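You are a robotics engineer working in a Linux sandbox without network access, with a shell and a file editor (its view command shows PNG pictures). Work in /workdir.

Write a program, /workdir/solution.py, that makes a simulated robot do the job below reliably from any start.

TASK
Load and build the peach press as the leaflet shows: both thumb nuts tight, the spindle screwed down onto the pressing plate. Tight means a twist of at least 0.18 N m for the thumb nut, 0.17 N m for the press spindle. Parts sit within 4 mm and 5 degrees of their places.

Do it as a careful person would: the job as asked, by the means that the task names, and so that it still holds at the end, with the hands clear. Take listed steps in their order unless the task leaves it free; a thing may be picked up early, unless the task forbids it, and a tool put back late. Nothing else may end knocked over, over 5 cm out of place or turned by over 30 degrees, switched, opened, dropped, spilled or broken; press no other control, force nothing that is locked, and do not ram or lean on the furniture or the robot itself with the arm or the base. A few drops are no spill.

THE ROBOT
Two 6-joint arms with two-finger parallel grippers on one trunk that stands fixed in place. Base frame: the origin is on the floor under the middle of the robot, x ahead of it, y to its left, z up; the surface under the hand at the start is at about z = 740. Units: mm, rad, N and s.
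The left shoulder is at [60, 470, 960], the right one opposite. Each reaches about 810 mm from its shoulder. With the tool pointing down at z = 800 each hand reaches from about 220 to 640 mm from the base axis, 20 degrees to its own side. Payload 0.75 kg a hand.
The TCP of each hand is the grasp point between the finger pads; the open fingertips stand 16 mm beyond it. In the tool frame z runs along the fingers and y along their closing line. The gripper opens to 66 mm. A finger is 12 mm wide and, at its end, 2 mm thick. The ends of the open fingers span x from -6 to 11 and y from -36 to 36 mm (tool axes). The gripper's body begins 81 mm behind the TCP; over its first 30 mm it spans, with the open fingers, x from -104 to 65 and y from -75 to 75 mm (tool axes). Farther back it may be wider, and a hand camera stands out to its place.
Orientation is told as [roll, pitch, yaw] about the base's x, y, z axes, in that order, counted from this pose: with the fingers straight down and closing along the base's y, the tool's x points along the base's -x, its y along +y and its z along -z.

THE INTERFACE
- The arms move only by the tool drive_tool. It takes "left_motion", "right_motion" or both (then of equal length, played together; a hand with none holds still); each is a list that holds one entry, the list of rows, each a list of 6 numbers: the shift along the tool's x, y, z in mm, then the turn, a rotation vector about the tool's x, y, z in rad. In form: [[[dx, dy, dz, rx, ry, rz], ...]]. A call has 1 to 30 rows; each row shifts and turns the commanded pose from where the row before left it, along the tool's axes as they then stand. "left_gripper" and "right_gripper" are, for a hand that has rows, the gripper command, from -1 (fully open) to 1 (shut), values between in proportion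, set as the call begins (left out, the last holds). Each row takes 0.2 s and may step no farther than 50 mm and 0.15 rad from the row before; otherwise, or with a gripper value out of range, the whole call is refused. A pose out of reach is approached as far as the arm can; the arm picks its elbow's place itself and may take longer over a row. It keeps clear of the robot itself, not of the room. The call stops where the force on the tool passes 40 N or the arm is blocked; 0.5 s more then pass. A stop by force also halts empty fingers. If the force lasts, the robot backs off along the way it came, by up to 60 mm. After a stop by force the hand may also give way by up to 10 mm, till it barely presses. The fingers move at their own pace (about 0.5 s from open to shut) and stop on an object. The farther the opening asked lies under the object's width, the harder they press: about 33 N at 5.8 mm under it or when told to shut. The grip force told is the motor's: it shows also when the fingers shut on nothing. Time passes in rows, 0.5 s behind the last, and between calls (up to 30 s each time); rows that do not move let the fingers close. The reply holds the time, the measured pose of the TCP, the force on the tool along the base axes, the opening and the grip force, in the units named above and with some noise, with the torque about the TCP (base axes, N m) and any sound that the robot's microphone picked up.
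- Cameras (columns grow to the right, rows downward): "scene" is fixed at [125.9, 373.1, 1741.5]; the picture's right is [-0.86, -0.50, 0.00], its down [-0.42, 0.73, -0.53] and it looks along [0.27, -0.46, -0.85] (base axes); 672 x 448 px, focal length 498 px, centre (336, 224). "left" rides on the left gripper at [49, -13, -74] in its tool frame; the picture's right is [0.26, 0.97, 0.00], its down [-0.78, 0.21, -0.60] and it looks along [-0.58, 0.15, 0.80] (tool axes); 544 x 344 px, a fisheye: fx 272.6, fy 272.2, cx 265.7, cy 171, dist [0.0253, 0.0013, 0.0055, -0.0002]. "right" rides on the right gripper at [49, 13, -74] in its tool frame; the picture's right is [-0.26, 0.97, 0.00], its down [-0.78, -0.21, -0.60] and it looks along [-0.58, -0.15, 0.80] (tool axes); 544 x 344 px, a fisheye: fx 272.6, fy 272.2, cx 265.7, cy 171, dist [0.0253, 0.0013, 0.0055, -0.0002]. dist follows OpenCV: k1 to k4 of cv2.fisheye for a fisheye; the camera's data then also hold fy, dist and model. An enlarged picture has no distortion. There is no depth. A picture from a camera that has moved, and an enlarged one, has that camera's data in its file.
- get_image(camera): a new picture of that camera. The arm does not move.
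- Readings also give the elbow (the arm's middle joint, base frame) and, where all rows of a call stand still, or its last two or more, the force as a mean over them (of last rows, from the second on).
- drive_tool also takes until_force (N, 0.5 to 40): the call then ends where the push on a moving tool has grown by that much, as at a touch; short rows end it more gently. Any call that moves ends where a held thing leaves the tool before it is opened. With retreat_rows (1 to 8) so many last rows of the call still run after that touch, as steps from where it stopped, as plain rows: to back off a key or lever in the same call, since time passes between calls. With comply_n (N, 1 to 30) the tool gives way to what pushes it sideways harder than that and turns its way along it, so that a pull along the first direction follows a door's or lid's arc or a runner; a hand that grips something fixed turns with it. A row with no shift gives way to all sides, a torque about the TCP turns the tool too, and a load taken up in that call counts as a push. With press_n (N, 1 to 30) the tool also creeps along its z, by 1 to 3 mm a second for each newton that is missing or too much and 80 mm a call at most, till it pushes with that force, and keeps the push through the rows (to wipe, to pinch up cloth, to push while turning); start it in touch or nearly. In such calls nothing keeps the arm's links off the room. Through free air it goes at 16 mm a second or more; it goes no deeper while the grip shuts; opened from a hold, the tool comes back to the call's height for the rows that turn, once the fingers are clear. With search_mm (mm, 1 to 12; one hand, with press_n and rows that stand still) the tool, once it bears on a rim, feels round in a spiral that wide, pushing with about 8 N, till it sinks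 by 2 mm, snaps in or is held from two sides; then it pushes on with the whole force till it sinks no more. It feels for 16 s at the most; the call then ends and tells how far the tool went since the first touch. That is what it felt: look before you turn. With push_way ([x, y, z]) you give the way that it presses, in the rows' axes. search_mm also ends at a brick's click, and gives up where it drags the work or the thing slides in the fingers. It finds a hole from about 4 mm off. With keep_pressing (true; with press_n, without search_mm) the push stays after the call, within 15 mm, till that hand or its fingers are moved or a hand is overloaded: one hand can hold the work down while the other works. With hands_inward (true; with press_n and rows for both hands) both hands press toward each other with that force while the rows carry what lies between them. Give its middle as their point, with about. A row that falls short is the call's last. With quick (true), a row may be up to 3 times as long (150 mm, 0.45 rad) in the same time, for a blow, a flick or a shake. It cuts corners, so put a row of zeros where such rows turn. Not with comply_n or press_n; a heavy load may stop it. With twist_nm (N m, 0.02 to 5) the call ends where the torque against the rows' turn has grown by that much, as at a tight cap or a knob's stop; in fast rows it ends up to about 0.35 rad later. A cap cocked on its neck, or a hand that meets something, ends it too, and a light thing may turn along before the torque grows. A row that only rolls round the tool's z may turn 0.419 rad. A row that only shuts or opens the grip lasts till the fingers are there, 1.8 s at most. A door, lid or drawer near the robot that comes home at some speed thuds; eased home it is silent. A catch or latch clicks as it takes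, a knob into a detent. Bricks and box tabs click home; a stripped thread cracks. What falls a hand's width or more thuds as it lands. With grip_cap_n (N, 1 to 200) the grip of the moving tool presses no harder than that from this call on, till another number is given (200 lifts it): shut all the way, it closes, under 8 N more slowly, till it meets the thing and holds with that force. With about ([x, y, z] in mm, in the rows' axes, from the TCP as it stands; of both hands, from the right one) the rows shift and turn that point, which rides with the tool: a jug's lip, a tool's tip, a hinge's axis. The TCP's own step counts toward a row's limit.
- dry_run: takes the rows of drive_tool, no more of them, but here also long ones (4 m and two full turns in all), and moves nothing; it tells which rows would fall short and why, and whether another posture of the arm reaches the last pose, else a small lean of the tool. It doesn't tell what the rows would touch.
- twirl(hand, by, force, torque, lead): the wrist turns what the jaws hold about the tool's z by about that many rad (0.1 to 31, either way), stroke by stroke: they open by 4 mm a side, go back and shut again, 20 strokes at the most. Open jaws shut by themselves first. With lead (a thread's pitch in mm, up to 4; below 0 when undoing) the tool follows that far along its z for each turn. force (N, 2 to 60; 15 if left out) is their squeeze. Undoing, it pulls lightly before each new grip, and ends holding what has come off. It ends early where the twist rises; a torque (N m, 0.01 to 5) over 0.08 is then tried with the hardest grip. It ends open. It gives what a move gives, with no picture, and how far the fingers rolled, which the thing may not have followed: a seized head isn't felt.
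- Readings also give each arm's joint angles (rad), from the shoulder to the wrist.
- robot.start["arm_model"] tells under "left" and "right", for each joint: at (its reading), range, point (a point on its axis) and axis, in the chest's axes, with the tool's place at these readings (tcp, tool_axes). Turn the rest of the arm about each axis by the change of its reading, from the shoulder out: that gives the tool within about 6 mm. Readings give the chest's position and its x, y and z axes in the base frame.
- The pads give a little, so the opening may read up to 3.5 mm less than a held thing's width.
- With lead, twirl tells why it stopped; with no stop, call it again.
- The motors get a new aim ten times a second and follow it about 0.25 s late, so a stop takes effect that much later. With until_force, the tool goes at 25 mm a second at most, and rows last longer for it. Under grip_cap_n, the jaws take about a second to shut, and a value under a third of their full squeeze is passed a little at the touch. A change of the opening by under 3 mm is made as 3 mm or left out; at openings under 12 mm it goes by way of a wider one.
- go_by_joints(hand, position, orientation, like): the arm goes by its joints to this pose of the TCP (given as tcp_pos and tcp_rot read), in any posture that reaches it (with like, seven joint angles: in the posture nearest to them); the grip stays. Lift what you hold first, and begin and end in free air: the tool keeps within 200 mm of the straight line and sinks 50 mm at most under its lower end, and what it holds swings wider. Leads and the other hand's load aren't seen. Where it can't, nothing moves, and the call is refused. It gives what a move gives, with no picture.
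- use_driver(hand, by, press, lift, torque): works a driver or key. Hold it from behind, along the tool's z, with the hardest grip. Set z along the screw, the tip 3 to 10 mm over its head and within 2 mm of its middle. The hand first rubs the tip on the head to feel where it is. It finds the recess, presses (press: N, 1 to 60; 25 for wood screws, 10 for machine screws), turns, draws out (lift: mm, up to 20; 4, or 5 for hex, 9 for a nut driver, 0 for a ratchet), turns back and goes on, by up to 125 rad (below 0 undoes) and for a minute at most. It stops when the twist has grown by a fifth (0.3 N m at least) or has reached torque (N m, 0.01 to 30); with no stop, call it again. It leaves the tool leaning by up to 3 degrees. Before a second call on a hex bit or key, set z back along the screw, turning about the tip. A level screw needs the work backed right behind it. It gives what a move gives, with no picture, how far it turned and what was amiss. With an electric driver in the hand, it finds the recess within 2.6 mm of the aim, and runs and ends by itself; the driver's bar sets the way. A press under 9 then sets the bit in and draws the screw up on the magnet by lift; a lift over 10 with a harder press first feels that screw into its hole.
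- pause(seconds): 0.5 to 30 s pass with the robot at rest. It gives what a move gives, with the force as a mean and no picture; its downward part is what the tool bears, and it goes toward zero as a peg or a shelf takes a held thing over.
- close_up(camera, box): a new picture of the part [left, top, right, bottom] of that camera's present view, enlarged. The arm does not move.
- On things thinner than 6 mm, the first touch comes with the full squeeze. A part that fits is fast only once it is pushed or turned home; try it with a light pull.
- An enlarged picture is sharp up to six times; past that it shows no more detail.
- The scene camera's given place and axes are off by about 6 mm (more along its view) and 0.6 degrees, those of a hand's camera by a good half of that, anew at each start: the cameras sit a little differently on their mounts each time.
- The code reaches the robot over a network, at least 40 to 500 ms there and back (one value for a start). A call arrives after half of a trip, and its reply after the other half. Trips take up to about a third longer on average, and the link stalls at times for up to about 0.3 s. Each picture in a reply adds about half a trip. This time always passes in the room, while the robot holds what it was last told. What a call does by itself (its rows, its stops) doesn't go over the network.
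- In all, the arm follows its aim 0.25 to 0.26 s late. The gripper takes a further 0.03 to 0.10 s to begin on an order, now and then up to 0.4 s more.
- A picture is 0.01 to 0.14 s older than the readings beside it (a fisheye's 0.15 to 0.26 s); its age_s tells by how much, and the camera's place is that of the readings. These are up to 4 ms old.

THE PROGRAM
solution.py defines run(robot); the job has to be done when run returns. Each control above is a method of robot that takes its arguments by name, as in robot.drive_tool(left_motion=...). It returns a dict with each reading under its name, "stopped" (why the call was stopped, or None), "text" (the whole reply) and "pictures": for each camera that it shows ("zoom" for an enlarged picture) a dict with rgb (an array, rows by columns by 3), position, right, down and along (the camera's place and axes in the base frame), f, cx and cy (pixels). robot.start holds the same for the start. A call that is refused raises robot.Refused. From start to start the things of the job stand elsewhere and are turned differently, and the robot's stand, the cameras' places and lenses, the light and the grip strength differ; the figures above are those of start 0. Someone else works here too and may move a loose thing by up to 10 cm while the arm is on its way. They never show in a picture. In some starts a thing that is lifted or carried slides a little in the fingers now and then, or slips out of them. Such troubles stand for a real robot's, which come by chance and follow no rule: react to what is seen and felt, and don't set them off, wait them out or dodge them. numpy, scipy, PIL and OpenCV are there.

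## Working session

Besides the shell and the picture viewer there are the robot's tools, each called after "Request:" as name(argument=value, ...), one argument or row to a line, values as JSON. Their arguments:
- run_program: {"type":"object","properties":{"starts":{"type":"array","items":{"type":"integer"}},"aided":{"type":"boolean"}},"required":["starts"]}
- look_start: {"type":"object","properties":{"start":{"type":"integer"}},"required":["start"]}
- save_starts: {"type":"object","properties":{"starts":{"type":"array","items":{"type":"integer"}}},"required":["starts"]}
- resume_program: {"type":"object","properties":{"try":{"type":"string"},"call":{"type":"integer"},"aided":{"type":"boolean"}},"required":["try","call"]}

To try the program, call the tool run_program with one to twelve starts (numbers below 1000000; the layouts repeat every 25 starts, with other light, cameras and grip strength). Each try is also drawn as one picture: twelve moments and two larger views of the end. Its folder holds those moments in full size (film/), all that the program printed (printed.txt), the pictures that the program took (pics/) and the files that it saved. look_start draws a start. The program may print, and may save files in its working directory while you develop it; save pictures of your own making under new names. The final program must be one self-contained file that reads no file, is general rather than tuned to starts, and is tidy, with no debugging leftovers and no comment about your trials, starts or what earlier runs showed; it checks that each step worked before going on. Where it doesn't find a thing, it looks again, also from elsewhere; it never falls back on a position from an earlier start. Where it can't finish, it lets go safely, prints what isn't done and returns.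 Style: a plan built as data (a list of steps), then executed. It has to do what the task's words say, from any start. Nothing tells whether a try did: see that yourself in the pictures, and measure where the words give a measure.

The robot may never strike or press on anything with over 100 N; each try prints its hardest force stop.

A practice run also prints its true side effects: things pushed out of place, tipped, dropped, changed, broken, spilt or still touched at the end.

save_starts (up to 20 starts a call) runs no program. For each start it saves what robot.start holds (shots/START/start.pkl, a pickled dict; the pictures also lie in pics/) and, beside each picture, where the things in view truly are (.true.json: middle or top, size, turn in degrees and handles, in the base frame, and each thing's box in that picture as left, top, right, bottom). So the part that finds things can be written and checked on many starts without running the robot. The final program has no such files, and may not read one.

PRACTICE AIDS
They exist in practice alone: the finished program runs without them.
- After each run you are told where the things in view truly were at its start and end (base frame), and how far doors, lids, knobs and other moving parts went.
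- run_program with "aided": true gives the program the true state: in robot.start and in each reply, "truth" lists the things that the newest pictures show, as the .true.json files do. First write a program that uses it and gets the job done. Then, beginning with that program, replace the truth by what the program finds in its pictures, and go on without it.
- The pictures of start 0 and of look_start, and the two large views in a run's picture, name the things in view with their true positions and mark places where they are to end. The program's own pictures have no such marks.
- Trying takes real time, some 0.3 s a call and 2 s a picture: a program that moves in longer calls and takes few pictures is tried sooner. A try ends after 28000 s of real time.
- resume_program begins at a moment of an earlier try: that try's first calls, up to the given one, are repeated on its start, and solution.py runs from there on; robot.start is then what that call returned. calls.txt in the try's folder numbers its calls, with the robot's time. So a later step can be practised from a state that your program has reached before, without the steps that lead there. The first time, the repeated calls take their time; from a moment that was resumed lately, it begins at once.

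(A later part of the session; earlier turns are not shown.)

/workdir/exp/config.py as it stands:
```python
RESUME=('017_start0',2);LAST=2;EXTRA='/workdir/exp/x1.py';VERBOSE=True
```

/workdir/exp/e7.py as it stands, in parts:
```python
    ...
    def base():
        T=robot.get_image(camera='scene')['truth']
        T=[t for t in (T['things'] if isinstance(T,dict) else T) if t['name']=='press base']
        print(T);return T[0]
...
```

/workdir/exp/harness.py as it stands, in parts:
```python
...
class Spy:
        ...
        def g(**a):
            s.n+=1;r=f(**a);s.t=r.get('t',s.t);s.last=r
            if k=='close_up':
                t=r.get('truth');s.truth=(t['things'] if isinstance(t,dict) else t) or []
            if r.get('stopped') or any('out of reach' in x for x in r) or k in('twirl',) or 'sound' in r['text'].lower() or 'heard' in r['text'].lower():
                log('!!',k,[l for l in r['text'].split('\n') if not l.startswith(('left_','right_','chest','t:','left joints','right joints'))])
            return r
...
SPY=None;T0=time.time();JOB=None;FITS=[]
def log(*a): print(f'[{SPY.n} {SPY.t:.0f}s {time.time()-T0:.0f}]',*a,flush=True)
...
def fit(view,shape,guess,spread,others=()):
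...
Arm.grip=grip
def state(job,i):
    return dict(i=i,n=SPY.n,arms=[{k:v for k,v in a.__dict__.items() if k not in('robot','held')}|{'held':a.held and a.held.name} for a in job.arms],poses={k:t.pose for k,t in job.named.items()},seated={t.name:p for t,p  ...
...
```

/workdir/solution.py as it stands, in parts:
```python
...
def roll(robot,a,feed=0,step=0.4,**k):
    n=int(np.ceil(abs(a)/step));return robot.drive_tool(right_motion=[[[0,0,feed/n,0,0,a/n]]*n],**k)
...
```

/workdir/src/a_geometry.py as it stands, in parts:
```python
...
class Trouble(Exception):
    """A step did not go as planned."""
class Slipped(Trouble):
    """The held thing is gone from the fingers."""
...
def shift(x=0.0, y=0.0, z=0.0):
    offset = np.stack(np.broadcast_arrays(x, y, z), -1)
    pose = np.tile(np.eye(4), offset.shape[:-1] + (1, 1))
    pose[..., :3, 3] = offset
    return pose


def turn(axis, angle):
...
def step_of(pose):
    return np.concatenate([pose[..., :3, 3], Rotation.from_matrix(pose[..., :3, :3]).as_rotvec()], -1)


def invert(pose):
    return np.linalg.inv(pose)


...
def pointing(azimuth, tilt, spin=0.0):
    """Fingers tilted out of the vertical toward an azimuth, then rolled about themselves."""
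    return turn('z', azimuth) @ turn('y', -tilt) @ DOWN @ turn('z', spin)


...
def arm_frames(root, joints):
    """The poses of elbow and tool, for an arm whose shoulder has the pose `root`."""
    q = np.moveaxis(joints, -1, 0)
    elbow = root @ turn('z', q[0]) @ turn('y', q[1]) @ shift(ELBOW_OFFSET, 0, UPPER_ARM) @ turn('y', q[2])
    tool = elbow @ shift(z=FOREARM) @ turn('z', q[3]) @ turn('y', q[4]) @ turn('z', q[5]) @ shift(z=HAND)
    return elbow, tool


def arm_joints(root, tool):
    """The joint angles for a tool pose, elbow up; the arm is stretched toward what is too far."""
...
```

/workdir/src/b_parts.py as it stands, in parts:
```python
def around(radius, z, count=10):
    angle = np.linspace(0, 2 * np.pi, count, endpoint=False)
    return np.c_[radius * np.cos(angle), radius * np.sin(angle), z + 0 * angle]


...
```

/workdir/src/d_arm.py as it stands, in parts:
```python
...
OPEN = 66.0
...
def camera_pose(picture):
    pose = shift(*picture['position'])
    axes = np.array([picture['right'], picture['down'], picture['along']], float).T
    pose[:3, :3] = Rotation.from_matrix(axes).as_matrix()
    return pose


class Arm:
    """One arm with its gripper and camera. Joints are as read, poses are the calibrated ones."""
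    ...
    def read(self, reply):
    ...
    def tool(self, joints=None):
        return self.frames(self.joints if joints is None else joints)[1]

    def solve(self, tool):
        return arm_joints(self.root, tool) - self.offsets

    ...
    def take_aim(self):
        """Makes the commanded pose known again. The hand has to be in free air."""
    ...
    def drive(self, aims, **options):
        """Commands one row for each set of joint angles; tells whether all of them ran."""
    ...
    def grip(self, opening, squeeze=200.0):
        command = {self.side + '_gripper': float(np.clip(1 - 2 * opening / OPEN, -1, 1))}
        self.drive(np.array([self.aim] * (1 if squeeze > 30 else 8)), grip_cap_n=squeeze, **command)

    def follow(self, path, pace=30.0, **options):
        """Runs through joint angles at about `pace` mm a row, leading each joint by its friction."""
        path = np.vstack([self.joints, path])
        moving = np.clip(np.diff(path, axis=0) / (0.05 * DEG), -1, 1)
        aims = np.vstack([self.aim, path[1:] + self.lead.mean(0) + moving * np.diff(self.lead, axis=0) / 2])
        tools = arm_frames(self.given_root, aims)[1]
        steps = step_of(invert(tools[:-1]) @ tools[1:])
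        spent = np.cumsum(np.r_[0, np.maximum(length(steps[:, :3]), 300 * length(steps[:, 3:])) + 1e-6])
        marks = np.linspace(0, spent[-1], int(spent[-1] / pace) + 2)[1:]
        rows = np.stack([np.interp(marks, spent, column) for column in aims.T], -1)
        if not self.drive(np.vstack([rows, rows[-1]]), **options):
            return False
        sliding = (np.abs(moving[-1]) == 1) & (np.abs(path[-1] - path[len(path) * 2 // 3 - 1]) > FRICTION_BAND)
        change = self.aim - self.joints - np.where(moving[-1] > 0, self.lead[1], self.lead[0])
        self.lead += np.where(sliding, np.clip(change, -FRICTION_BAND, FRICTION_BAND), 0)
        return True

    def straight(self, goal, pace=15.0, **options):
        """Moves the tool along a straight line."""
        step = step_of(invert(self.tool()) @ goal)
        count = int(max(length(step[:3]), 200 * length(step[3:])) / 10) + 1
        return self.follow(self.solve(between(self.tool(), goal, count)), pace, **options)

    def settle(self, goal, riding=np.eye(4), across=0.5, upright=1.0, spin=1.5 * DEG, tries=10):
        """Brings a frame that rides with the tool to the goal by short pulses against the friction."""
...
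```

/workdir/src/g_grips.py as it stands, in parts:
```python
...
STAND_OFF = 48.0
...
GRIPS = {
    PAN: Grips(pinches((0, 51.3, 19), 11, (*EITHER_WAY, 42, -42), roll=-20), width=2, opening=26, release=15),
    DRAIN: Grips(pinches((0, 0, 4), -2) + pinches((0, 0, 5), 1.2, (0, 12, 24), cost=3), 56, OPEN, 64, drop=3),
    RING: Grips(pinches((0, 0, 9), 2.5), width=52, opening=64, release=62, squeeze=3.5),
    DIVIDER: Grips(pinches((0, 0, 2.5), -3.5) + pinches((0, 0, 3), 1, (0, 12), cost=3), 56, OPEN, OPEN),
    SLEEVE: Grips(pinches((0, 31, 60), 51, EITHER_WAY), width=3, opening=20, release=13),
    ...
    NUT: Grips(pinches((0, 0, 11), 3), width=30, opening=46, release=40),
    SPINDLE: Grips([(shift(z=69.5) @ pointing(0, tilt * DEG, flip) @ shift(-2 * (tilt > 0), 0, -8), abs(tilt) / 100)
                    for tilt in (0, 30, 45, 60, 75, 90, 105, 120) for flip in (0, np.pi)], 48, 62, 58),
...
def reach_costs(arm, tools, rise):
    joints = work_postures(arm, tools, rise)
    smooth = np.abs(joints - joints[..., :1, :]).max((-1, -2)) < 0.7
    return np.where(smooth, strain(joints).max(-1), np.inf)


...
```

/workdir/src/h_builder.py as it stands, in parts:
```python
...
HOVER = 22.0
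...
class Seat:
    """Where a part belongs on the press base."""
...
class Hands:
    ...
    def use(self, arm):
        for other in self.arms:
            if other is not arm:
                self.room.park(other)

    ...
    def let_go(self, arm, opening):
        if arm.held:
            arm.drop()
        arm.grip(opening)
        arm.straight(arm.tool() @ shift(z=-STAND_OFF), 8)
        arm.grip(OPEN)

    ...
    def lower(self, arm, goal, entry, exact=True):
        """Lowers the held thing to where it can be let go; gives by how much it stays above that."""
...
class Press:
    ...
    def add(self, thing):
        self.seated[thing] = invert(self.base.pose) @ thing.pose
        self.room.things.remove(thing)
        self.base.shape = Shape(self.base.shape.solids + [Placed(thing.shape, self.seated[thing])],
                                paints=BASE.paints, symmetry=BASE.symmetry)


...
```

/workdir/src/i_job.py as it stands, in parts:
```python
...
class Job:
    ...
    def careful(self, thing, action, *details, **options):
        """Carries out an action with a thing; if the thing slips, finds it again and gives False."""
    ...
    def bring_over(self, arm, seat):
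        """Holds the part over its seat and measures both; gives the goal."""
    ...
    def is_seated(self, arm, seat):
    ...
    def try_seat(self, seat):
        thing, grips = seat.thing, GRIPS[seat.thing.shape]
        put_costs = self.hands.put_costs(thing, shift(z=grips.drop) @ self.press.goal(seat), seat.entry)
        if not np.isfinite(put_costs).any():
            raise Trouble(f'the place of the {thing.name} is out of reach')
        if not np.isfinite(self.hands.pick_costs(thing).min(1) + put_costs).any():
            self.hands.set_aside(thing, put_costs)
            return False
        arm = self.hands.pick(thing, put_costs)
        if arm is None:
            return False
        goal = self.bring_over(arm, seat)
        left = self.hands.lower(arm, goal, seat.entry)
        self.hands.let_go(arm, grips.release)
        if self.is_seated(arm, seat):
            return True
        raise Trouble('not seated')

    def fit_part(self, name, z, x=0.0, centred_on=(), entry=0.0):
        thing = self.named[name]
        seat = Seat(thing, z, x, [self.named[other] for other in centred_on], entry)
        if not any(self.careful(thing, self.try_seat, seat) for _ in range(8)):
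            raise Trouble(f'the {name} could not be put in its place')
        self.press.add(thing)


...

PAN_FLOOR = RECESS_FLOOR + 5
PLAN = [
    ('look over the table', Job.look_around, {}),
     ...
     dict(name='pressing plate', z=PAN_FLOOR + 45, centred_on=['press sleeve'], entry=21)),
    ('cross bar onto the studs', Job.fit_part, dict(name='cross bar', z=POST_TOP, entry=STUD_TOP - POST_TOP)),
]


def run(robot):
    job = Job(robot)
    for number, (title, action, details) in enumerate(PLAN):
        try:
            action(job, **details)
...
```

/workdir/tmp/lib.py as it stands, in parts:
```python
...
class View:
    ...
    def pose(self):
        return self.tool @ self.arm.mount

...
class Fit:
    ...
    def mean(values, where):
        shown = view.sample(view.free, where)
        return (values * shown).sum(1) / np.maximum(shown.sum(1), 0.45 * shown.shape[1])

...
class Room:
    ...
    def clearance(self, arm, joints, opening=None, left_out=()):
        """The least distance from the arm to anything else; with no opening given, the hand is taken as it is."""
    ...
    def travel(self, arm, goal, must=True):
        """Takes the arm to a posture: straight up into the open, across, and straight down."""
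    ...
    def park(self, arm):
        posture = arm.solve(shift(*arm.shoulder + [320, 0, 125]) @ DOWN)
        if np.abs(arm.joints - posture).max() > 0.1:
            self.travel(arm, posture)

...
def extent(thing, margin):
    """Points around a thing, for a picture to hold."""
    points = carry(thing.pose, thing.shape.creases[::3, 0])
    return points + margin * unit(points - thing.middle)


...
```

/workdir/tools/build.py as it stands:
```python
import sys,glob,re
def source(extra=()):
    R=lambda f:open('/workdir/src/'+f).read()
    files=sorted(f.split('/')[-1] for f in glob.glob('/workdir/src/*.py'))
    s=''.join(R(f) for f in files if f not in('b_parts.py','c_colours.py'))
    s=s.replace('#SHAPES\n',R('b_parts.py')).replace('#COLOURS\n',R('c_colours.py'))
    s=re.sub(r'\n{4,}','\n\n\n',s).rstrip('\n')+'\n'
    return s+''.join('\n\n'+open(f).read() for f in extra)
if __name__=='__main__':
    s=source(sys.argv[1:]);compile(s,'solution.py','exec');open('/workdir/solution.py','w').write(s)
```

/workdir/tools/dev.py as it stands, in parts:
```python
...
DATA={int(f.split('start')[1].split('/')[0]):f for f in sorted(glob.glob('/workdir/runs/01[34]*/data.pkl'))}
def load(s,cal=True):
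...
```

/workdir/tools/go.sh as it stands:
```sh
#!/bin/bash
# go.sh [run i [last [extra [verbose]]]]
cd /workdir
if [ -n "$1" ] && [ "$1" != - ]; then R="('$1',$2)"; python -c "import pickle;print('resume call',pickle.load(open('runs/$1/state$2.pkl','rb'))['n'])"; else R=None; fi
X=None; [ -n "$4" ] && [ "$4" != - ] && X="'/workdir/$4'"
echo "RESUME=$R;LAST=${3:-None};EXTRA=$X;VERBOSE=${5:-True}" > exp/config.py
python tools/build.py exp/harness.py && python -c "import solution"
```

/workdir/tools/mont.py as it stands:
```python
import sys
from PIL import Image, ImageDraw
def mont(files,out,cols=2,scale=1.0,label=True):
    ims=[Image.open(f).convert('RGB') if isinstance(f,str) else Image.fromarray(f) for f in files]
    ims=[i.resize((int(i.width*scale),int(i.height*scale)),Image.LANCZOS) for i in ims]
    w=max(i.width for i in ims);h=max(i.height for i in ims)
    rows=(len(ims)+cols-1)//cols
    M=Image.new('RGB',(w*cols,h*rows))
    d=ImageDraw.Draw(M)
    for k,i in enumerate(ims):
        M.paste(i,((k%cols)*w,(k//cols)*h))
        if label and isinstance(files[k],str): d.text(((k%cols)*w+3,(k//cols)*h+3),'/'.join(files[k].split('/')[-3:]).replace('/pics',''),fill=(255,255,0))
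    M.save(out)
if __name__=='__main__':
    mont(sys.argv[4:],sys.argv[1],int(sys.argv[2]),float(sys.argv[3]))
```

Request:
resume_program(
  try="023_start0",
  call=328,
  aided=true,
)

```text
start 0: the program ran to its end; ended at 598 s after 86 calls; force stops 0; side effects: pp nut is still touched; picture: runs/024_start0/film.png
truly, at the start (base frame, mm): press base middle [418.0, -176.0, 811.0], turned 6.0 degrees; juice pan middle [427.0, 89.0, 753.0], turned -103.0 degrees; drain plate middle [681.0, 151.0, 764.0], turned -122.0 degrees; press sleeve middle [486.0, 281.0, 773.0], turned 105.0 degrees; peach ring middle [375.0, -426.0, 752.0], turned -87.0 degrees; divider plate middle [725.0, 224.0, 762.0], turned -122.0 degrees; peach ring middle [379.0, -502.0, 752.0], turned -87.0 degrees; pressing plate middle [636.0, 79.0, 779.0], turned -122.0 degrees; cross bar middle [523.0, -391.0, 752.0], turned 16.0 degrees; thumb nut middle [508.0, -296.0, 748.0], turned 1.0 degrees; press spindle middle [729.0, -533.0, 756.0], turned 26.0 degrees; fruit dish middle [377.0, -464.0, 744.0], turned -87.0 degrees; spindle rest middle [593.0, -490.0, 760.0], turned -95.0 degrees; plate board middle [681.0, 151.0, 750.0], turned -122.0 degrees
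truly, at the end (base frame, mm): press base middle [418.0, -176.0, 811.0], turned 6.0 degrees; juice pan middle [418.0, -177.0, 765.0], turned -67.0 degrees; drain plate middle [681.0, 151.0, 764.0], turned -122.0 degrees; press sleeve middle [486.0, 281.0, 773.0], turned 105.0 degrees; peach ring middle [375.0, -426.0, 752.0], turned -87.0 degrees; divider plate middle [725.0, 224.0, 762.0], turned -122.0 degrees; peach ring middle [379.0, -502.0, 752.0], turned -87.0 degrees; pressing plate middle [636.0, 79.0, 779.0], turned -122.0 degrees; cross bar middle [417.0, -176.0, 863.0], turned 6.0 degrees; thumb nut middle [657.0, -182.0, 748.0], turned 39.0 degrees; thumb nut middle [341.0, -184.0, 879.0], turned 10.0 degrees; press spindle middle [729.0, -533.0, 756.0], turned 26.0 degrees; fruit dish middle [377.0, -464.0, 744.0], turned -87.0 degrees
op 28.1 33.3  []
t 524.5 [339.1, -185.3, 891.8] q6 -0.492 F [3.2, 1.4, 1.9] Tz 0.39 op 28.1 33.2  []
    [0.39, 0.31, 0.32][([418.0, -176.0, 811.0], 6.0, 0), ([340.0, -184.0, 879.0], 16.0, 0)]
t 529.8 [339.1, -185.3, 891.8] q6 -0.456 F [0.9, -0.4, 1.5] Tz 0.49 op 28.1 33.1  []
    [0.44, 0.39, 0.35][([418.0, -176.0, 811.0], 6.0, 0), ([340.0, -184.0, 879.0], 14.0, 0)]
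t 535.2 [339.1, -185.3, 891.8] q6 -0.417 F [2.3, 1.4, 4.7] Tz 0.56 op 28.1 33.6  []
    [0.47, 0.44, 0.42][([418.0, -176.0, 811.0], 6.0, 0), ([340.0, -184.0, 879.0], 13.0, 0)]
t 540.5 [338.9, -185.6, 891.8] q6 -0.379 F [-0.8, -2.8, 2.8] Tz 0.54 op 28.2 33.5  []
    [0.49, 0.47, 0.38][([418.0, -176.0, 811.0], 6.0, 0), ([340.0, -184.0, 879.0], 12.0, 0)]
t 545.8 [338.7, -186.0, 891.8] q6 -0.333 F [-1.2, -2.3, 3.7] Tz 0.53 op 28.4 32.8  []
    [0.46, 0.38, 0.38][([418.0, -176.0, 811.0], 6.0, 0), ([340.0, -184.0, 879.0], 11.0, 0)]
t 551.1 [338.6, -186.5, 891.7] q6 -0.297 F [-1.9, -3.0, 4.1] Tz 0.47 op 28.6 33.2  []
    [0.46, 0.36, 0.34][([418.0, -176.0, 811.0], 6.0, 0), ([340.0, -184.0, 879.0], 11.0, 0)]
t 556.5 [338.3, -186.8, 891.7] q6 -0.255 F [-1.6, -2.1, 3.1] Tz 0.41 op 28.6 33.1  []
    [0.46, 0.37, 0.35][([418.0, -176.0, 811.0], 6.0, 0), ([340.0, -184.0, 879.0], 11.0, 0)]
t 561.8 [338.0, -187.2, 891.9] q6 -0.208 F [-4.0, -3.7, 0.3] Tz 0.42 op 28.7 32.7  []
    [0.38, 0.32, 0.31][([418.0, -176.0, 811.0], 6.0, 0), ([340.0, -184.0, 879.0], 10.0, 0)]
t 567.3 [337.4, -187.5, 891.6] q6 -0.154 F [-4.9, -4.3, 2.0] Tz 0.17 op 28.2 32.8  []
    [0.2, 0.14, 0.16][([418.0, -176.0, 811.0], 6.0, 0), ([340.0, -184.0, 879.0], 10.0, 0)]
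t 572.6 [337.2, -187.7, 891.6] q6 -0.126 F [-4.3, -4.9, 8.2] Tz 0.34 op 28.2 32.8  []
    [0.32, 0.12, 0.07][([418.0, -176.0, 811.0], 6.0, 0), ([340.0, -184.0, 879.0], 10.0, 0)]
t 578.0 [336.5, -187.7, 891.6] q6 -0.082 F [-6.3, -7.2, 6.0] Tz 0.25 op 27.9 33.1  []
    [0.24, 0.25, 0.21][([418.0, -176.0, 811.0], 6.0, 0), ([341.0, -184.0, 879.0], 10.0, 0)]
t 583.3 [335.8, -188.0, 891.4] q6 -0.035 F [-8.9, -7.5, 2.0] Tz 0.16 op 27.4 33.7  []
    [0.18, 0.11, 0.08][([418.0, -176.0, 811.0], 6.0, 0), ([341.0, -184.0, 879.0], 10.0, 0)]
t 588.6 [335.5, -188.0, 891.4] q6 0.002 F [-6.0, -7.5, 9.6] Tz 0.29 op 27.0 33.1  []
    [0.22, 0.16, 0.14][([418.0, -176.0, 811.0], 6.0, 0), ([341.0, -184.0, 879.0], 10.0, 0)]
t 594.0 [335.1, -188.0, 891.5] q6 0.038 F [-6.5, -5.1, 8.9] Tz 0.31 op 26.9 33.0  []
    [0.2, 0.19, 0.18][([418.0, -176.0, 811.0], 6.0, 0), ([341.0, -184.0, 879.0], 10.0, 0)]
```

```bash
cd /workdir && head -12 runs/024_start0/printed.txt
```

```text
free [0.0, -0.02, 0.04, 0.03]
free- [-0.04, -0.03, -0.05, -0.05]
free+ [0.07, 0.09, 0.06, 0.06]
grip 523.5 [339.1, -185.3, 891.8] q6 -0.506 F [2.4, 1.9, 2.7] Tz 0.13 op 28.1 33.3  []
t 524.5 [339.1, -185.3, 891.8] q6 -0.492 F [3.2, 1.4, 1.9] Tz 0.39 op 28.1 33.2  []
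    [0.39, 0.31, 0.32][([418.0, -176.0, 811.0], 6.0, 0), ([340.0, -184.0, 879.0], 16.0, 0)]
t 529.8 [339.1, -185.3, 891.8] q6 -0.456 F [0.9, -0.4, 1.5] Tz 0.49 op 28.1 33.1  []
    [0.44, 0.39, 0.35][([418.0, -176.0, 811.0], 6.0, 0), ([340.0, -184.0, 879.0], 14.0, 0)]
t 535.2 [339.1, -185.3, 891.8] q6 -0.417 F [2.3, 1.4, 4.7] Tz 0.56 op 28.1 33.6  []
    [0.47, 0.44, 0.42][([418.0, -176.0, 811.0], 6.0, 0), ([340.0, -184.0, 879.0], 13.0, 0)]
t 540.5 [338.9, -185.6, 891.8] q6 -0.379 F [-0.8, -2.8, 2.8] Tz 0.54 op 28.2 33.5  []
    [0.49, 0.47, 0.38][([418.0, -176.0, 811.0], 6.0, 0), ([340.0, -184.0, 879.0], 12.0, 0)]
```

```bash
cd /workdir
cat > tmp/t20.py <<'EOF'
exec(open('/workdir/tools/dev.py').read())
ims=[]
for s in DATA:
    D=pickle.load(open(DATA[s],'rb'))
    t=[x for x in D['truth'] if x['name']=='press spindle'];print(s,t[0] if t else None)
    for sh in D['shots']:
        if sh['tag']=='close' and 'spindle' in str(sh.get('name',sh.get('what',''))) and 'rest' not in str(sh.get('name',sh.get('what',''))):
            ims.append(cv2.imdecode(sh['pic']['png'],1)[...,::-1])
print([k for k in sh],len(ims))
if ims: cv2.imwrite('/workdir/tmp/m.png',np.vstack([np.hstack([cv2.resize(i,(330,330)) for i in ims[k:k+4]]) for k in (0,4)]))
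EOF
python tmp/t20.py
```

```text
0 {'name': 'press spindle', 'centre': [729.0, -533.0, 756.0], 'size': [50.0, 50.0, 78.0], 'yaw': 26.0, 'tilt': 71, 'foot_top_z': [712.0, 801.0]}
10 {'name': 'press spindle', 'centre': [605.0, -366.0, 758.0], 'size': [50.0, 50.0, 78.0], 'yaw': 52.0, 'tilt': 76, 'foot_top_z': [720.0, 796.0]}
12 {'name': 'press spindle', 'centre': [589.0, -280.0, 756.0], 'size': [50.0, 50.0, 78.0], 'yaw': 148.0, 'tilt': 71, 'foot_top_z': [720.0, 792.0]}
13 {'name': 'press spindle', 'centre': [308.0, -488.0, 756.0], 'size': [50.0, 50.0, 78.0], 'yaw': -32.0, 'tilt': 71, 'foot_top_z': [719.0, 793.0]}
14 {'name': 'press spindle', 'centre': [624.0, -290.0, 771.0], 'size': [50.0, 50.0, 78.0], 'yaw': 117.0, 'tilt': 90, 'foot_top_z': [746.0, 796.0]}
16 {'name': 'press spindle', 'centre': [657.0, -380.0, 756.0], 'size': [50.0, 50.0, 78.0], 'yaw': 7.0, 'tilt': 71, 'foot_top_z': [712.0, 800.0]}
17 {'name': 'press spindle', 'centre': [666.0, -518.0, 756.0], 'size': [50.0, 50.0, 78.0], 'yaw': -134.0, 'tilt': 71, 'foot_top_z': [710.0, 802.0]}
18 {'name': 'press spindle', 'centre': [385.0, -622.0, 756.0], 'size': [50.0, 50.0, 78.0], 'yaw': -147.0, 'tilt': 71, 'foot_top_z': [711.0, 801.0]}
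3 {'name': 'press spindle', 'centre': [449.0, -286.0, 756.0], 'size': [50.0, 50.0, 78.0], 'yaw': 102.0, 'tilt': 71, 'foot_top_z': [711.0, 802.0]}
4 {'name': 'press spindle', 'centre': [398.0, -516.0, 756.0], 'size': [50.0, 50.0, 78.0], 'yaw': -175.0, 'tilt': 71, 'foot_top_z': [711.0, 801.0]}
6 {'name': 'press spindle', 'centre': [358.0, -404.0, 756.0], 'size': [50.0, 50.0, 78.0], 'yaw': 178.0, 'tilt': 71, 'foot_top_z': [720.0, 793.0]}
['tag', 'side', 'pic', 'opening', 'name', 'centre'] 11
```

View /workdir/tmp/m.png

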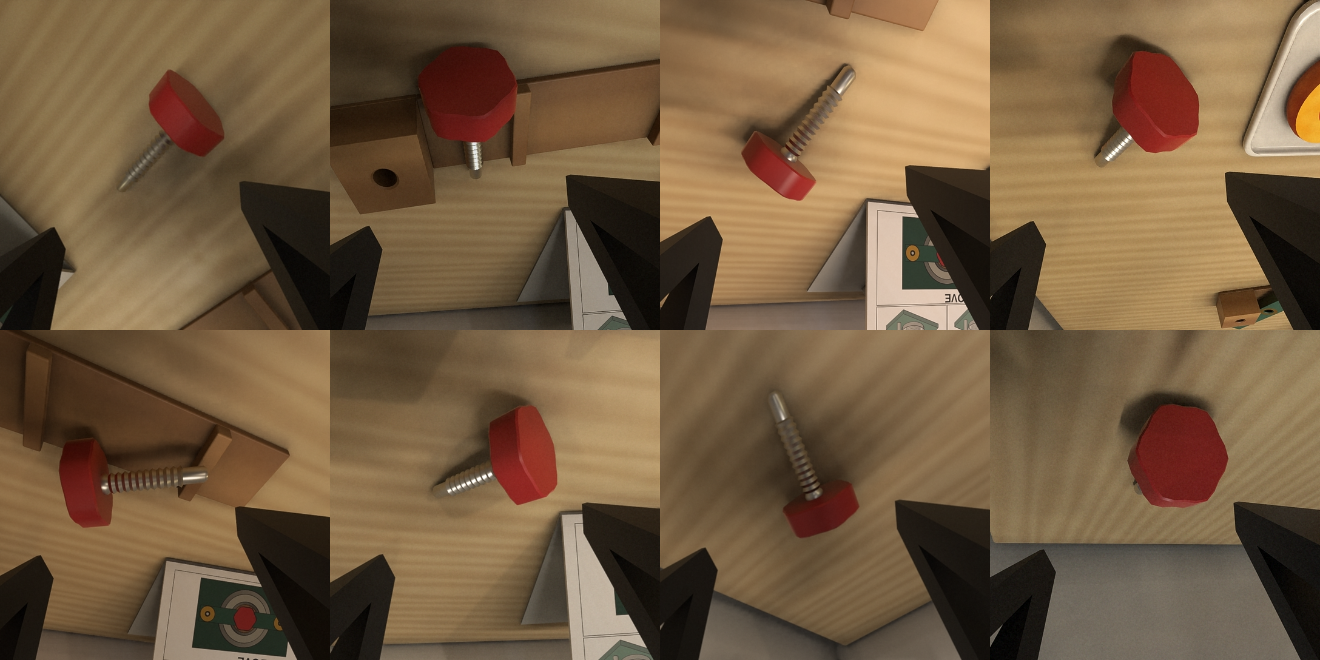

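```bash
cd /workdir && python - <<'EOF'
import re
def sub(f,a,b,c=1):
    s=open(f).read();assert a in s,(f,a);open(f,'w').write(s.replace(a,b,c))
sub('src/d_arm.py','''    def follow(self, path''','''    def roll(self, angle, feed=0.0, stride=0.4, **options):
        """Turns the tool about its z, while it goes forward by `feed` mm."""
        share = np.linspace(0, 1, int(abs(angle) / stride) + 2)[1:]
        tools = arm_frames(self.given_root, self.aim)[1] @ shift(z=share * feed) @ turn('z', share * angle)
        return self.drive(arm_joints(self.given_root, tools), **options)

    def twist(self):
        """The torque that opposes a forward roll, with the wrist's friction in it."""
        return -self.torque @ self.tool()[:3, 2]

    def follow(self, path''')
s=open('src/h_builder.py').read()
s=re.sub(r'def upright\(pose\):.*?return level\n\n\n','',s,flags=re.S)
s+='''

# ---------------------------------------------------------------- threads

ROLLS = np.linspace(-2.8, 2.8, 41)


@dataclass
class Thread:
    pitch: float
    grasp: float    # the height of the grasp point over the foot of the turned thing
    home: float     # the height of that foot over the table when it has run down
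    twist: float    # the torque that counts as tight


class Screwing:
    """Turns a nut or the spindle down its thread, stroke by stroke, with the hand upright over it."""

    def __init__(self, hands, press, thing, thread):
        self.hands, self.room, self.press, self.thing, self.thread = hands, hands.room, press, thing, thread
        self.opening = min(GRIPS[thing.shape].width + 14, OPEN)
        _, self.arm, self.first, self.last = min((self.stroke_of(arm) for arm in hands.arms), key=lambda way: way[0])

    def posture(self, arm, roll, above=0.0):
        joints = arm.solve(shift(*self.thing.pose[:3, 3] + [0, 0, self.thread.grasp + above]) @ DOWN)
        return np.where(np.arange(6) == 5, np.asarray(roll)[..., None], joints)

    def stroke_of(self, arm):
        """The longest stroke that an arm has room for: its cost, the arm, and the rolls at its ends."""
        postures = self.posture(arm, ROLLS)
        free = self.room.clearance(arm, postures, self.opening, [self.thing, self.press.base]) > 10
        runs = np.split(np.arange(len(ROLLS)), np.flatnonzero(np.diff(free)) + 1)
        run = max(runs, key=lambda run: free[run].sum())
        cost = reach_costs(arm, arm.tool(self.posture(arm, 0.0)), 0) + (20 / len(run) if free[run[0]] else np.inf)
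        return cost, arm, ROLLS[run[0]], ROLLS[run[-1]]

    def left_to_go(self):
        return (invert(self.press.base.pose) @ self.thing.pose)[2, 3] - self.thread.home

    def measure(self, across):
        """Corrects the pose of the turned thing from a picture; tells whether the picture shows it."""
        view = self.arm.look(extent(self.thing, 10 + 3 * across))
        level = shift(*self.thing.pose[:3, 3])
        seen = fit(view, self.thing.shape, level, [across, across, 2.5, 0.02, 0.02, 0], [self.press.base])
        if seen.merit > 0.4:
            self.thing.pose = seen.pose
        return seen.merit > 0.4

    def centre(self, roll, above=0.0):
        self.arm.settle(self.arm.tool(self.posture(self.arm, roll, above)), across=0.9, upright=1.2, spin=0.2, tries=5)

    def stroke(self):
        """Runs the thing down with a light grip; tells whether it met its seat."""
        arm, start = self.arm, self.arm.joints[5]
        arm.grip(0, 8)
        if arm.opening < GRIPS[self.thing.shape].width - 8:
            arm.grip(OPEN)
            raise Slipped(f'the {self.thing.name} is not between the fingers')
        arm.straight(shift(z=-1) @ arm.tool())
        feed = self.thread.pitch * (self.last - start) / (2 * np.pi)
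        seated = not arm.roll(self.last - start, feed, 0.4 if self.left_to_go() > 1.5 * feed + 1 else 0.14, twist_nm=0.12)
        arm.grip(self.opening)
        self.thing.pose = shift(z=-self.thread.pitch * (arm.joints[5] - start) / (2 * np.pi)) @ self.thing.pose
        if not arm.aim_known:
            arm.take_aim()
        arm.roll(self.first - arm.aim[5])
        return seated

    def tighten(self):
        """Turns on in small steps with the hardest grip; gives the torque that the thing withstood."""
        arm = self.arm
        arm.roll(0.1)
        friction = np.mean([arm.twist() for _ in range(4) if arm.roll(0.01)])
        arm.grip(0)
        twists = [0.0]
        while len(twists) < 25 and np.mean(twists[-2:]) < self.thread.twist + 0.1 and arm.roll(0.015):
            twists.append(arm.twist() - friction)
        arm.grip(self.opening)
        return np.convolve(twists, [0.5, 0.5]).max()

    def run(self):
        """Gives the torque that was reached."""
        arm, twist, unseen = self.arm, 0.0, 0
        self.hands.use(arm)
        self.room.travel(arm, self.posture(arm, self.first, STAND_OFF - 15))
        arm.grip(OPEN)
        if not self.measure(3):
            raise Slipped(f'the {self.thing.name} is not on its thread')
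        self.centre(self.first, 20)
        arm.straight(arm.tool(self.posture(arm, self.first, 2)), 8)
        for _ in range(int(24 * 5.6 / (self.last - self.first))):
            self.centre(self.first)
            seated = self.stroke()
            unseen = 0 if self.measure(1) else unseen + 1
            if seated:
                self.centre(self.first)
                twist = self.tighten()
            if twist > self.thread.twist + 0.05 or unseen > 2:
                break
        self.hands.let_go(arm, self.opening)
        return twist
'''
open('src/h_builder.py','w').write(s)
sub('src/g_grips.py',"shift(-2 * (tilt > 0), 0, -8)","shift(-2 * (tilt > 0), 0, -4)")
sub('src/i_job.py','''        goal = self.bring_over(arm, seat)
        left = self.hands.lower(arm, goal, seat.entry)
        self.hands.let_go(arm, grips.release)
        if self.is_seated(arm, seat):
            return True
        raise Trouble('not seated')

    def fit_part(self, name, z, x=0.0, centred_on=(), entry=0.0):
        thing = self.named[name]
        seat = Seat(thing, z, x, [self.named[other] for other in centred_on], entry)
        if not any(self.careful(thing, self.try_seat, seat) for _ in range(8)):
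            raise Trouble(f'the {name} could not be put in its place')
        self.press.add(thing)
''','''        for aside in np.vstack([np.zeros((2, 3)), around(1.2, 0, 4)]):
            goal = self.bring_over(arm, seat)
            if self.hands.lower(arm, shift(*aside) @ goal, seat.entry) < 2:
                break
            print(f'{thing.name}: it does not go down, trying again')
            arm.straight(shift(z=seat.entry + HOVER) @ goal @ invert(arm.in_hand), 8)
        else:
            raise Trouble(f'the {thing.name} does not go into its place')
        self.hands.let_go(arm, grips.release)
        if self.is_seated(arm, seat):
            return True
        raise Trouble('not seated')

    def fit_part(self, name, z, x=0.0, centred_on=(), entry=0.0, thread=None):
        thing = self.named[name]
        seat = Seat(thing, z, x, [self.named[other] for other in centred_on], entry)
        if not any(self.careful(thing, self.try_seat, seat) for _ in range(8)):
            raise Trouble(f'the {name} could not be put in its place')
        if thread:
            screwing = Screwing(self.hands, self.press, thing, thread)
            twist = screwing.run()
            print(f'{name}: {twist:.2f} N m, {screwing.left_to_go():.1f} mm over its seat')
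        self.press.add(thing)
''')
sub('src/i_job.py','''entry=STUD_TOP - POST_TOP)),
''','''entry=STUD_TOP - POST_TOP)),
    ('first thumb nut, tight', Job.fit_part,
     dict(name='first thumb nut', z=STUD_TOP - 4.5, x=POST_X, entry=4.5, thread=NUT_THREAD)),
    ('second thumb nut, tight', Job.fit_part,
     dict(name='second thumb nut', z=STUD_TOP - 4.5, x=-POST_X, entry=4.5, thread=NUT_THREAD)),
    ('spindle down onto the pressing plate, tight', Job.fit_part,
     dict(name='press spindle', z=BAR_TOP - 16, centred_on=['cross bar'], entry=16, thread=SPINDLE_THREAD)),
''')
sub('src/i_job.py','''PAN_FLOOR = RECESS_FLOOR + 5
''','''PAN_FLOOR, BAR_TOP = RECESS_FLOOR + 5, POST_TOP + 16
NUT_THREAD = Thread(pitch=1.25, grasp=20, home=BAR_TOP, twist=0.18)
SPINDLE_THREAD = Thread(pitch=3.0, grasp=73, home=PAN_FLOOR + 82, twist=0.17)
''')
sub('exp/harness.py','''def state(job,i):''','''_look=Arm.look
def look(self,*a):
    n=SPY.n;v=_look(self,*a)
    if SPY.n-n>2:log('  look repeated',SPY.n-n,v.tool[:3,3]-self.tool()[:3,3])
    return v
Arm.look=look
_tighten=Screwing.tighten
def tighten(self):
    n=SPY.n;t=_tighten(self);log('  tighten',round(t,2),SPY.n-n,'left',round(self.left_to_go(),1));return t
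Screwing.tighten=tighten
def state(job,i):''')
EOF
tools/go.sh 017_start0 2
```

```text
resume call 191
```

```bash
cd /workdir && python -c "
import pickle
S=pickle.load(open('runs/017_start0/state2.pkl','rb'));S['i']=3;pickle.dump(S,open('runs/017_start0/state3.pkl','wb'))" && tools/go.sh 017_start0 3
```

```text
resume call 191
```

Request:
resume_program(
  try="017_start0",
  call=191,
  aided=true,
)

```text
start 0: the program ran to its end; ended at 535 s after 181 calls; force stops 0; side effects: none; picture: runs/025_start0/film.png
truly, at the start (base frame, mm): press base middle [418.0, -176.0, 811.0], turned 6.0 degrees; juice pan middle [427.0, 89.0, 753.0], turned -103.0 degrees; drain plate middle [681.0, 151.0, 764.0], turned -122.0 degrees; press sleeve middle [486.0, 281.0, 773.0], turned 105.0 degrees; peach ring middle [375.0, -426.0, 752.0], turned -87.0 degrees; divider plate middle [725.0, 224.0, 762.0], turned -122.0 degrees; peach ring middle [379.0, -502.0, 752.0], turned -87.0 degrees; pressing plate middle [636.0, 79.0, 779.0], turned -122.0 degrees; cross bar middle [523.0, -391.0, 752.0], turned 16.0 degrees; thumb nut middle [508.0, -296.0, 748.0], turned 1.0 degrees; press spindle middle [729.0, -533.0, 756.0], turned 26.0 degrees; fruit dish middle [377.0, -464.0, 744.0], turned -87.0 degrees; spindle rest middle [593.0, -490.0, 760.0], turned -95.0 degrees; plate board middle [681.0, 151.0, 750.0], turned -122.0 degrees
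truly, at the end (base frame, mm): press base middle [418.0, -176.0, 811.0], turned 6.0 degrees; juice pan middle [418.0, -177.0, 765.0], turned -67.0 degrees; drain plate middle [418.0, -177.0, 760.0], turned 162.0 degrees; press sleeve middle [486.0, 281.0, 773.0], turned 105.0 degrees; peach ring middle [375.0, -426.0, 752.0], turned -87.0 degrees; divider plate middle [725.0, 224.0, 762.0], turned -122.0 degrees; peach ring middle [379.0, -502.0, 752.0], turned -87.0 degrees; pressing plate middle [636.0, 79.0, 779.0], turned -122.0 degrees; cross bar middle [523.0, -391.0, 752.0], turned 16.0 degrees; thumb nut middle [657.0, -182.0, 748.0], turned 39.0 degrees; thumb nut middle [508.0, -296.0, 748.0], turned 1.0 degrees; press spindle middle [729.0, -533.0, 756.0], turned 26.0 degrees; fruit dish middle [377.0, -464.0, 744.0], turned -87.0 degrees; leaflet middle [817.0, -213.0, 873.0], turned -91.0 degrees; spindle rest middle [593.0, -490.0, 760.0], turned -95.0 degrees; plate board middle [681.0, 151.0, 750.0], turned -122.0 degrees

[305 438s 103]   measure_load DRAIN e0.81 p0.90 s0.79 moved [1.1 1.3 0.5] [ 0.2 -0.1 -0. ] truth [-2.5 -1.9 -0.6]
[309 445s 108]     settle True 3 [-0.6 -0.1  0.4] [0.2 0.  0.6] F [ 1.9 -2.3 -1.2]
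[311 448s 110]     settle True 2 [ 0.2 -0.1  0.4] [ 0.2 -0.1  0.4] F [-2.2  1.8  0.4]
[320 458s 116]   look repeated 6 [-2.7 -0.7  1. ]
[320 458s 117]   recheck DRAIN e0.87 p1.00 s1.00 moved [-0.2 -2.9 -3.7] [-0.2 -0.1 -0. ] truth [-1.7 -1.7 -0.5]
[329 473s 125]   look repeated 6 [0.5 0.5 0.1]
[329 473s 126]   recheck DRAIN e0.95 p1.00 s1.00 moved [-0.1 -0.2 -0.2] [-0.1  0.  -0. ] truth [-1.9 -1.7 -0.7]
[336 484s 130]     settle False 5 [-1.4 -1.6 -4.6] [-0.1  0.5  0.1] F [-4.  -5.8 -2.9]
[338 487s 131]     settle True 2 [ 0.7 -0.  -0.2] [0.  0.3 0.5] F [ 4.4  4.8 -1.3]
[340 489s 132]     settle True 2 [ 0.2 -0.   0.4] [-0.2  0.3  0.7] F [-4.  -5.  -0.8]
[341 491s 133]   grip right 53.2 33.1 tilt 1 q [0.92, 0.9, 1.15, 0.04, 1.09, -0.13]
[346 499s 140]   measure_load DRAIN e0.81 p0.95 s0.86 moved [ 0.3 -2.2 -2.1] [-2.1 -0.9  0. ] truth [-2.1 -1.9 -0.4]
[346 499s 140]   measure PRESS e0.78 p0.44 s0.28 moved [-0.7 -0.3 -0.1] [-0.1  0.2 -0.2] truth [-2.4 -1.9  0.4]
[357 516s 151]     settle True 10 [-0.2  0.2  0.6] [0.1 0.1 2.2] F [-2.3 -2.5 -1. ]
[360 520s 155]     settle False 3 [1.  0.1 0.5] [0.2 0.2 3. ] F [-0.6 -1.4 -1.3]
[363 524s 158]     settle False 3 [-0.  -0.5 -0. ] [0.1 0.3 4.9] F [-3.3 -2.6 -1.1]
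[372 534s 165]   look repeated 6 [ 1.   0.1 -0. ]
[372 534s 165]   measure PRESS e0.85 p0.25 s0.40 moved [ 0.3 -0.1  0.1] [-0.1  0.2  0.1] truth [-2.1 -2.1  0.6]
[372 534s 165]   is_seated DRAIN e0.90 p1.00 s1.00 moved [ 0.4  0.4 -2.2] [-0.9 -0.7 -0. ] truth [-1.6 -2.2 -1. ]
[372 534s 166] Traceback (most recent call last):
  File "solution.py", line 1859, in run
    log('==',i,title);action(job,**details);pickle.dump(state(job,i+1),open(f'state{i+1}.pkl','wb'))
                      ~~~~~~^^^^^^^^^^^^^^^
  File "solution.py", line 1731, in fit_part
    if not any(self.careful(thing, self.try_seat, seat) for _ in range(8)):
           ~~~^^^^^^^^^^^^^^^^^^^^^^^^^^^^^^^^^^^^^^^^^^^^^^^^^^^^^^^^^^^^
  File "solution.py", line 1731, in <genexpr>
    if not any(self.careful(thing, self.try_seat, seat) for _ in range(8)):
               ~~~~~~~~~~~~^^^^^^^^^^^^^^^^^^^^^^^^^^^^
  File "solution.py", line 1668, in careful
    return action(*details, **options)
  File "solution.py", line 1726, in try_seat
    raise Trouble('not seated')
<run_path>.Trouble: not seated
```

```bash
cd /workdir && grep -v settle runs/025_start0/printed.txt | cut -c1-170 | head -90
```

```text
[191 0s 0] == 3 drain plate onto the pin
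[200 288s 11]   look repeated 6 [-0.3 -1.1  1.4]
[200 288s 11]   recheck DRAIN e0.84 p1.00 s1.00 moved [-0.5  0.1  0.3] [-0.  -0.2  0. ] truth [-1.5 -0.5  0.2]
drain plate: no hold, trying again
[228 328s 36]   look repeated 6 [-0.4 -1.1  1.3]
[228 328s 37]   recheck DRAIN e0.87 p1.00 s1.00 moved [-0.  -0.1 -0.4] [ 0. -0. -0.] truth [-1.5 -0.7 -0.2]
drain plate: no hold, trying again
[252 362s 57]   look repeated 6 [-0.1 -1.1  1.3]
[252 362s 57]   recheck DRAIN e0.83 p1.00 s1.00 moved [ 0.2 -0.   0.1] [ 0. -0. -0.] truth [-1.4 -0.7 -0.1]
drain plate: no hold, trying again
[280 402s 80]   look repeated 6 [-0.4 -0.8  1.3]
[280 402s 80]   recheck DRAIN e0.85 p1.00 s1.00 moved [-0.1  0.2 -0. ] [-0. -0.  0.] truth [-1.5 -0.5 -0.2]
[297 427s 92]   grip left 54.7 32.9 tilt 35 q [-0.49, 1.1, 0.82, 0.04, 0.59, 0.08]
[305 438s 103]   look repeated 6 [-2.6 -0.9  1.1]
[305 438s 103]   measure_load DRAIN e0.81 p0.90 s0.79 moved [1.1 1.3 0.5] [ 0.2 -0.1 -0. ] truth [-2.5 -1.9 -0.6]
[320 458s 116]   look repeated 6 [-2.7 -0.7  1. ]
[320 458s 117]   recheck DRAIN e0.87 p1.00 s1.00 moved [-0.2 -2.9 -3.7] [-0.2 -0.1 -0. ] truth [-1.7 -1.7 -0.5]
[329 473s 125]   look repeated 6 [0.5 0.5 0.1]
[329 473s 126]   recheck DRAIN e0.95 p1.00 s1.00 moved [-0.1 -0.2 -0.2] [-0.1  0.  -0. ] truth [-1.9 -1.7 -0.7]
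[341 491s 133]   grip right 53.2 33.1 tilt 1 q [0.92, 0.9, 1.15, 0.04, 1.09, -0.13]
[346 499s 140]   measure_load DRAIN e0.81 p0.95 s0.86 moved [ 0.3 -2.2 -2.1] [-2.1 -0.9  0. ] truth [-2.1 -1.9 -0.4]
[346 499s 140]   measure PRESS e0.78 p0.44 s0.28 moved [-0.7 -0.3 -0.1] [-0.1  0.2 -0.2] truth [-2.4 -1.9  0.4]
[372 534s 165]   look repeated 6 [ 1.   0.1 -0. ]
[372 534s 165]   measure PRESS e0.85 p0.25 s0.40 moved [ 0.3 -0.1  0.1] [-0.1  0.2  0.1] truth [-2.1 -2.1  0.6]
[372 534s 165]   is_seated DRAIN e0.90 p1.00 s1.00 moved [ 0.4  0.4 -2.2] [-0.9 -0.7 -0. ] truth [-1.6 -2.2 -1. ]
[372 534s 166] Traceback (most recent call last):
  File "solution.py", line 1859, in run
    log('==',i,title);action(job,**details);pickle.dump(state(job,i+1),open(f'state{i+1}.pkl','wb'))
                      ~~~~~~^^^^^^^^^^^^^^^
  File "solution.py", line 1731, in fit_part
    if not any(self.careful(thing, self.try_seat, seat) for _ in range(8)):
           ~~~^^^^^^^^^^^^^^^^^^^^^^^^^^^^^^^^^^^^^^^^^^^^^^^^^^^^^^^^^^^^
  File "solution.py", line 1731, in <genexpr>
    if not any(self.careful(thing, self.try_seat, seat) for _ in range(8)):
               ~~~~~~~~~~~~^^^^^^^^^^^^^^^^^^^^^^^^^^^^
  File "solution.py", line 1668, in careful
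    return action(*details, **options)
  File "solution.py", line 1726, in try_seat
    raise Trouble('not seated')
<run_path>.Trouble: not seated
```

```bash
cd /workdir && sed -n 1,32p runs/025_start0/printed.txt | cut -c1-150; cat > exp/x2.py <<'EOF'
np.set_printoptions(precision=2)
for arm in job.arms:
    sg=np.sign(arm.shoulder[1])
    for x,y,t,sp in((400,400,0,0),(400,400,0,1.5),(400,400,0,-2.5),(600,300,40,0),(600,300,40,2.8),(350,200,0,0)):
        job.room.travel(arm,arm.solve(shift(x,sg*y,1050)@pointing(0,t*DEG,sp)))
        robot.pause(seconds=1);r=robot.pause(seconds=.5);arm.read(r)
        T=arm_frames(arm.given_root,arm.joints)[1]
        z=robot.close_up(camera=arm.side,box=[100,100,200,200]);g=robot.get_image(camera=arm.side)
        print(arm.side,t,sp,[(step_of(invert(arm.given_mount)@invert(T)@camera_pose(p))*[1,1,1,57,57,57],camera_pose(p)[:3,3]-(T@arm.given_mount)[:3,3]) for p in(z['pictures']['zoom'],g['pictures'][arm.side])])
    job.room.park(arm)
print(z['text'],list(z))
EOF
tools/go.sh 017_start0 3 3 exp/x2.py
```

```text
[191 0s 0] == 3 drain plate onto the pin
[200 288s 11]   look repeated 6 [-0.3 -1.1  1.4]
[200 288s 11]   recheck DRAIN e0.84 p1.00 s1.00 moved [-0.5  0.1  0.3] [-0.  -0.2  0. ] truth [-1.5 -0.5  0.2]
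[207 299s 18]     settle False 5 [-0.7 -0.7 -1.4] [ 0.   0.3 -0.4] F [-6.   2.1 -0.7]
[211 304s 20]     settle False 4 [2.4 0.2 1.1] [ 0.1 -0.5 -0.9] F [ 3.9 -1.3  0.3]
[217 313s 25]     settle False 6 [-1.9 -0.4 -1.9] [-0.3 -0.8 -1.6] F [12.8 -6.9 -1.9]
drain plate: no hold, trying again
[228 328s 36]   look repeated 6 [-0.4 -1.1  1.3]
[228 328s 37]   recheck DRAIN e0.87 p1.00 s1.00 moved [-0.  -0.1 -0.4] [ 0. -0. -0.] truth [-1.5 -0.7 -0.2]
[232 334s 40]     settle True 2 [ 0.5 -0.4 -1.3] [ 0.2 -0.3 -0.1] F [10.4 -5.4 -1.9]
[235 338s 42]     settle True 3 [ 0.7 -0.1  1.8] [-0.2 -0.9 -0. ] F [-9.6  6.6  0.9]
[241 347s 46]     settle False 6 [ 1.3 -0.3  3.6] [-0.5 -1.3 -0.1] F [ 9.7 -5.8 -1.5]
drain plate: no hold, trying again
[252 362s 57]   look repeated 6 [-0.1 -1.1  1.3]
[252 362s 57]   recheck DRAIN e0.83 p1.00 s1.00 moved [ 0.2 -0.   0.1] [ 0. -0. -0.] truth [-1.4 -0.7 -0.1]
[259 372s 62]     settle False 5 [0.9 0.8 0.1] [0.1 0.3 0.1] F [11.4 -6.3 -1.9]
[263 378s 64]     settle False 4 [0.3 0.1 0.7] [-0.8 -0.7  0.1] F [ 5.8 -2.9 -1.7]
[269 387s 68]     settle False 6 [-2.8 -0.6 -3.1] [-0.6 -0.2  0.2] F [-2.2  1.1 -1.4]
drain plate: no hold, trying again
[280 402s 80]   look repeated 6 [-0.4 -0.8  1.3]
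[280 402s 80]   recheck DRAIN e0.85 p1.00 s1.00 moved [-0.1  0.2 -0. ] [-0. -0.  0.] truth [-1.5 -0.5 -0.2]
[287 412s 85]     settle False 5 [0.3 0.1 0.4] [-0.  -0.2 -0.3] F [ 7.4 -3.  -1.2]
[290 416s 87]     settle True 3 [-0.7  0.1 -2. ] [-0.7 -0.8  0. ] F [ 1.6 -1.1 -0.9]
[296 425s 91]     settle False 6 [ 0.9  1.3 -1. ] [-0.  -0.8  1. ] F [-9.   4.7  0.2]
[297 427s 92]   grip left 54.7 32.9 tilt 35 q [-0.49, 1.1, 0.82, 0.04, 0.59, 0.08]
[305 438s 103]   look repeated 6 [-2.6 -0.9  1.1]
[305 438s 103]   measure_load DRAIN e0.81 p0.90 s0.79 moved [1.1 1.3 0.5] [ 0.2 -0.1 -0. ] truth [-2.5 -1.9 -0.6]
[309 445s 108]     settle True 3 [-0.6 -0.1  0.4] [0.2 0.  0.6] F [ 1.9 -2.3 -1.2]
[311 448s 110]     settle True 2 [ 0.2 -0.1  0.4] [ 0.2 -0.1  0.4] F [-2.2  1.8  0.4]
[320 458s 116]   look repeated 6 [-2.7 -0.7  1. ]
[320 458s 117]   recheck DRAIN e0.87 p1.00 s1.00 moved [-0.2 -2.9 -3.7] [-0.2 -0.1 -0. ] truth [-1.7 -1.7 -0.5]
[329 473s 125]   look repeated 6 [0.5 0.5 0.1]
resume call 191
```

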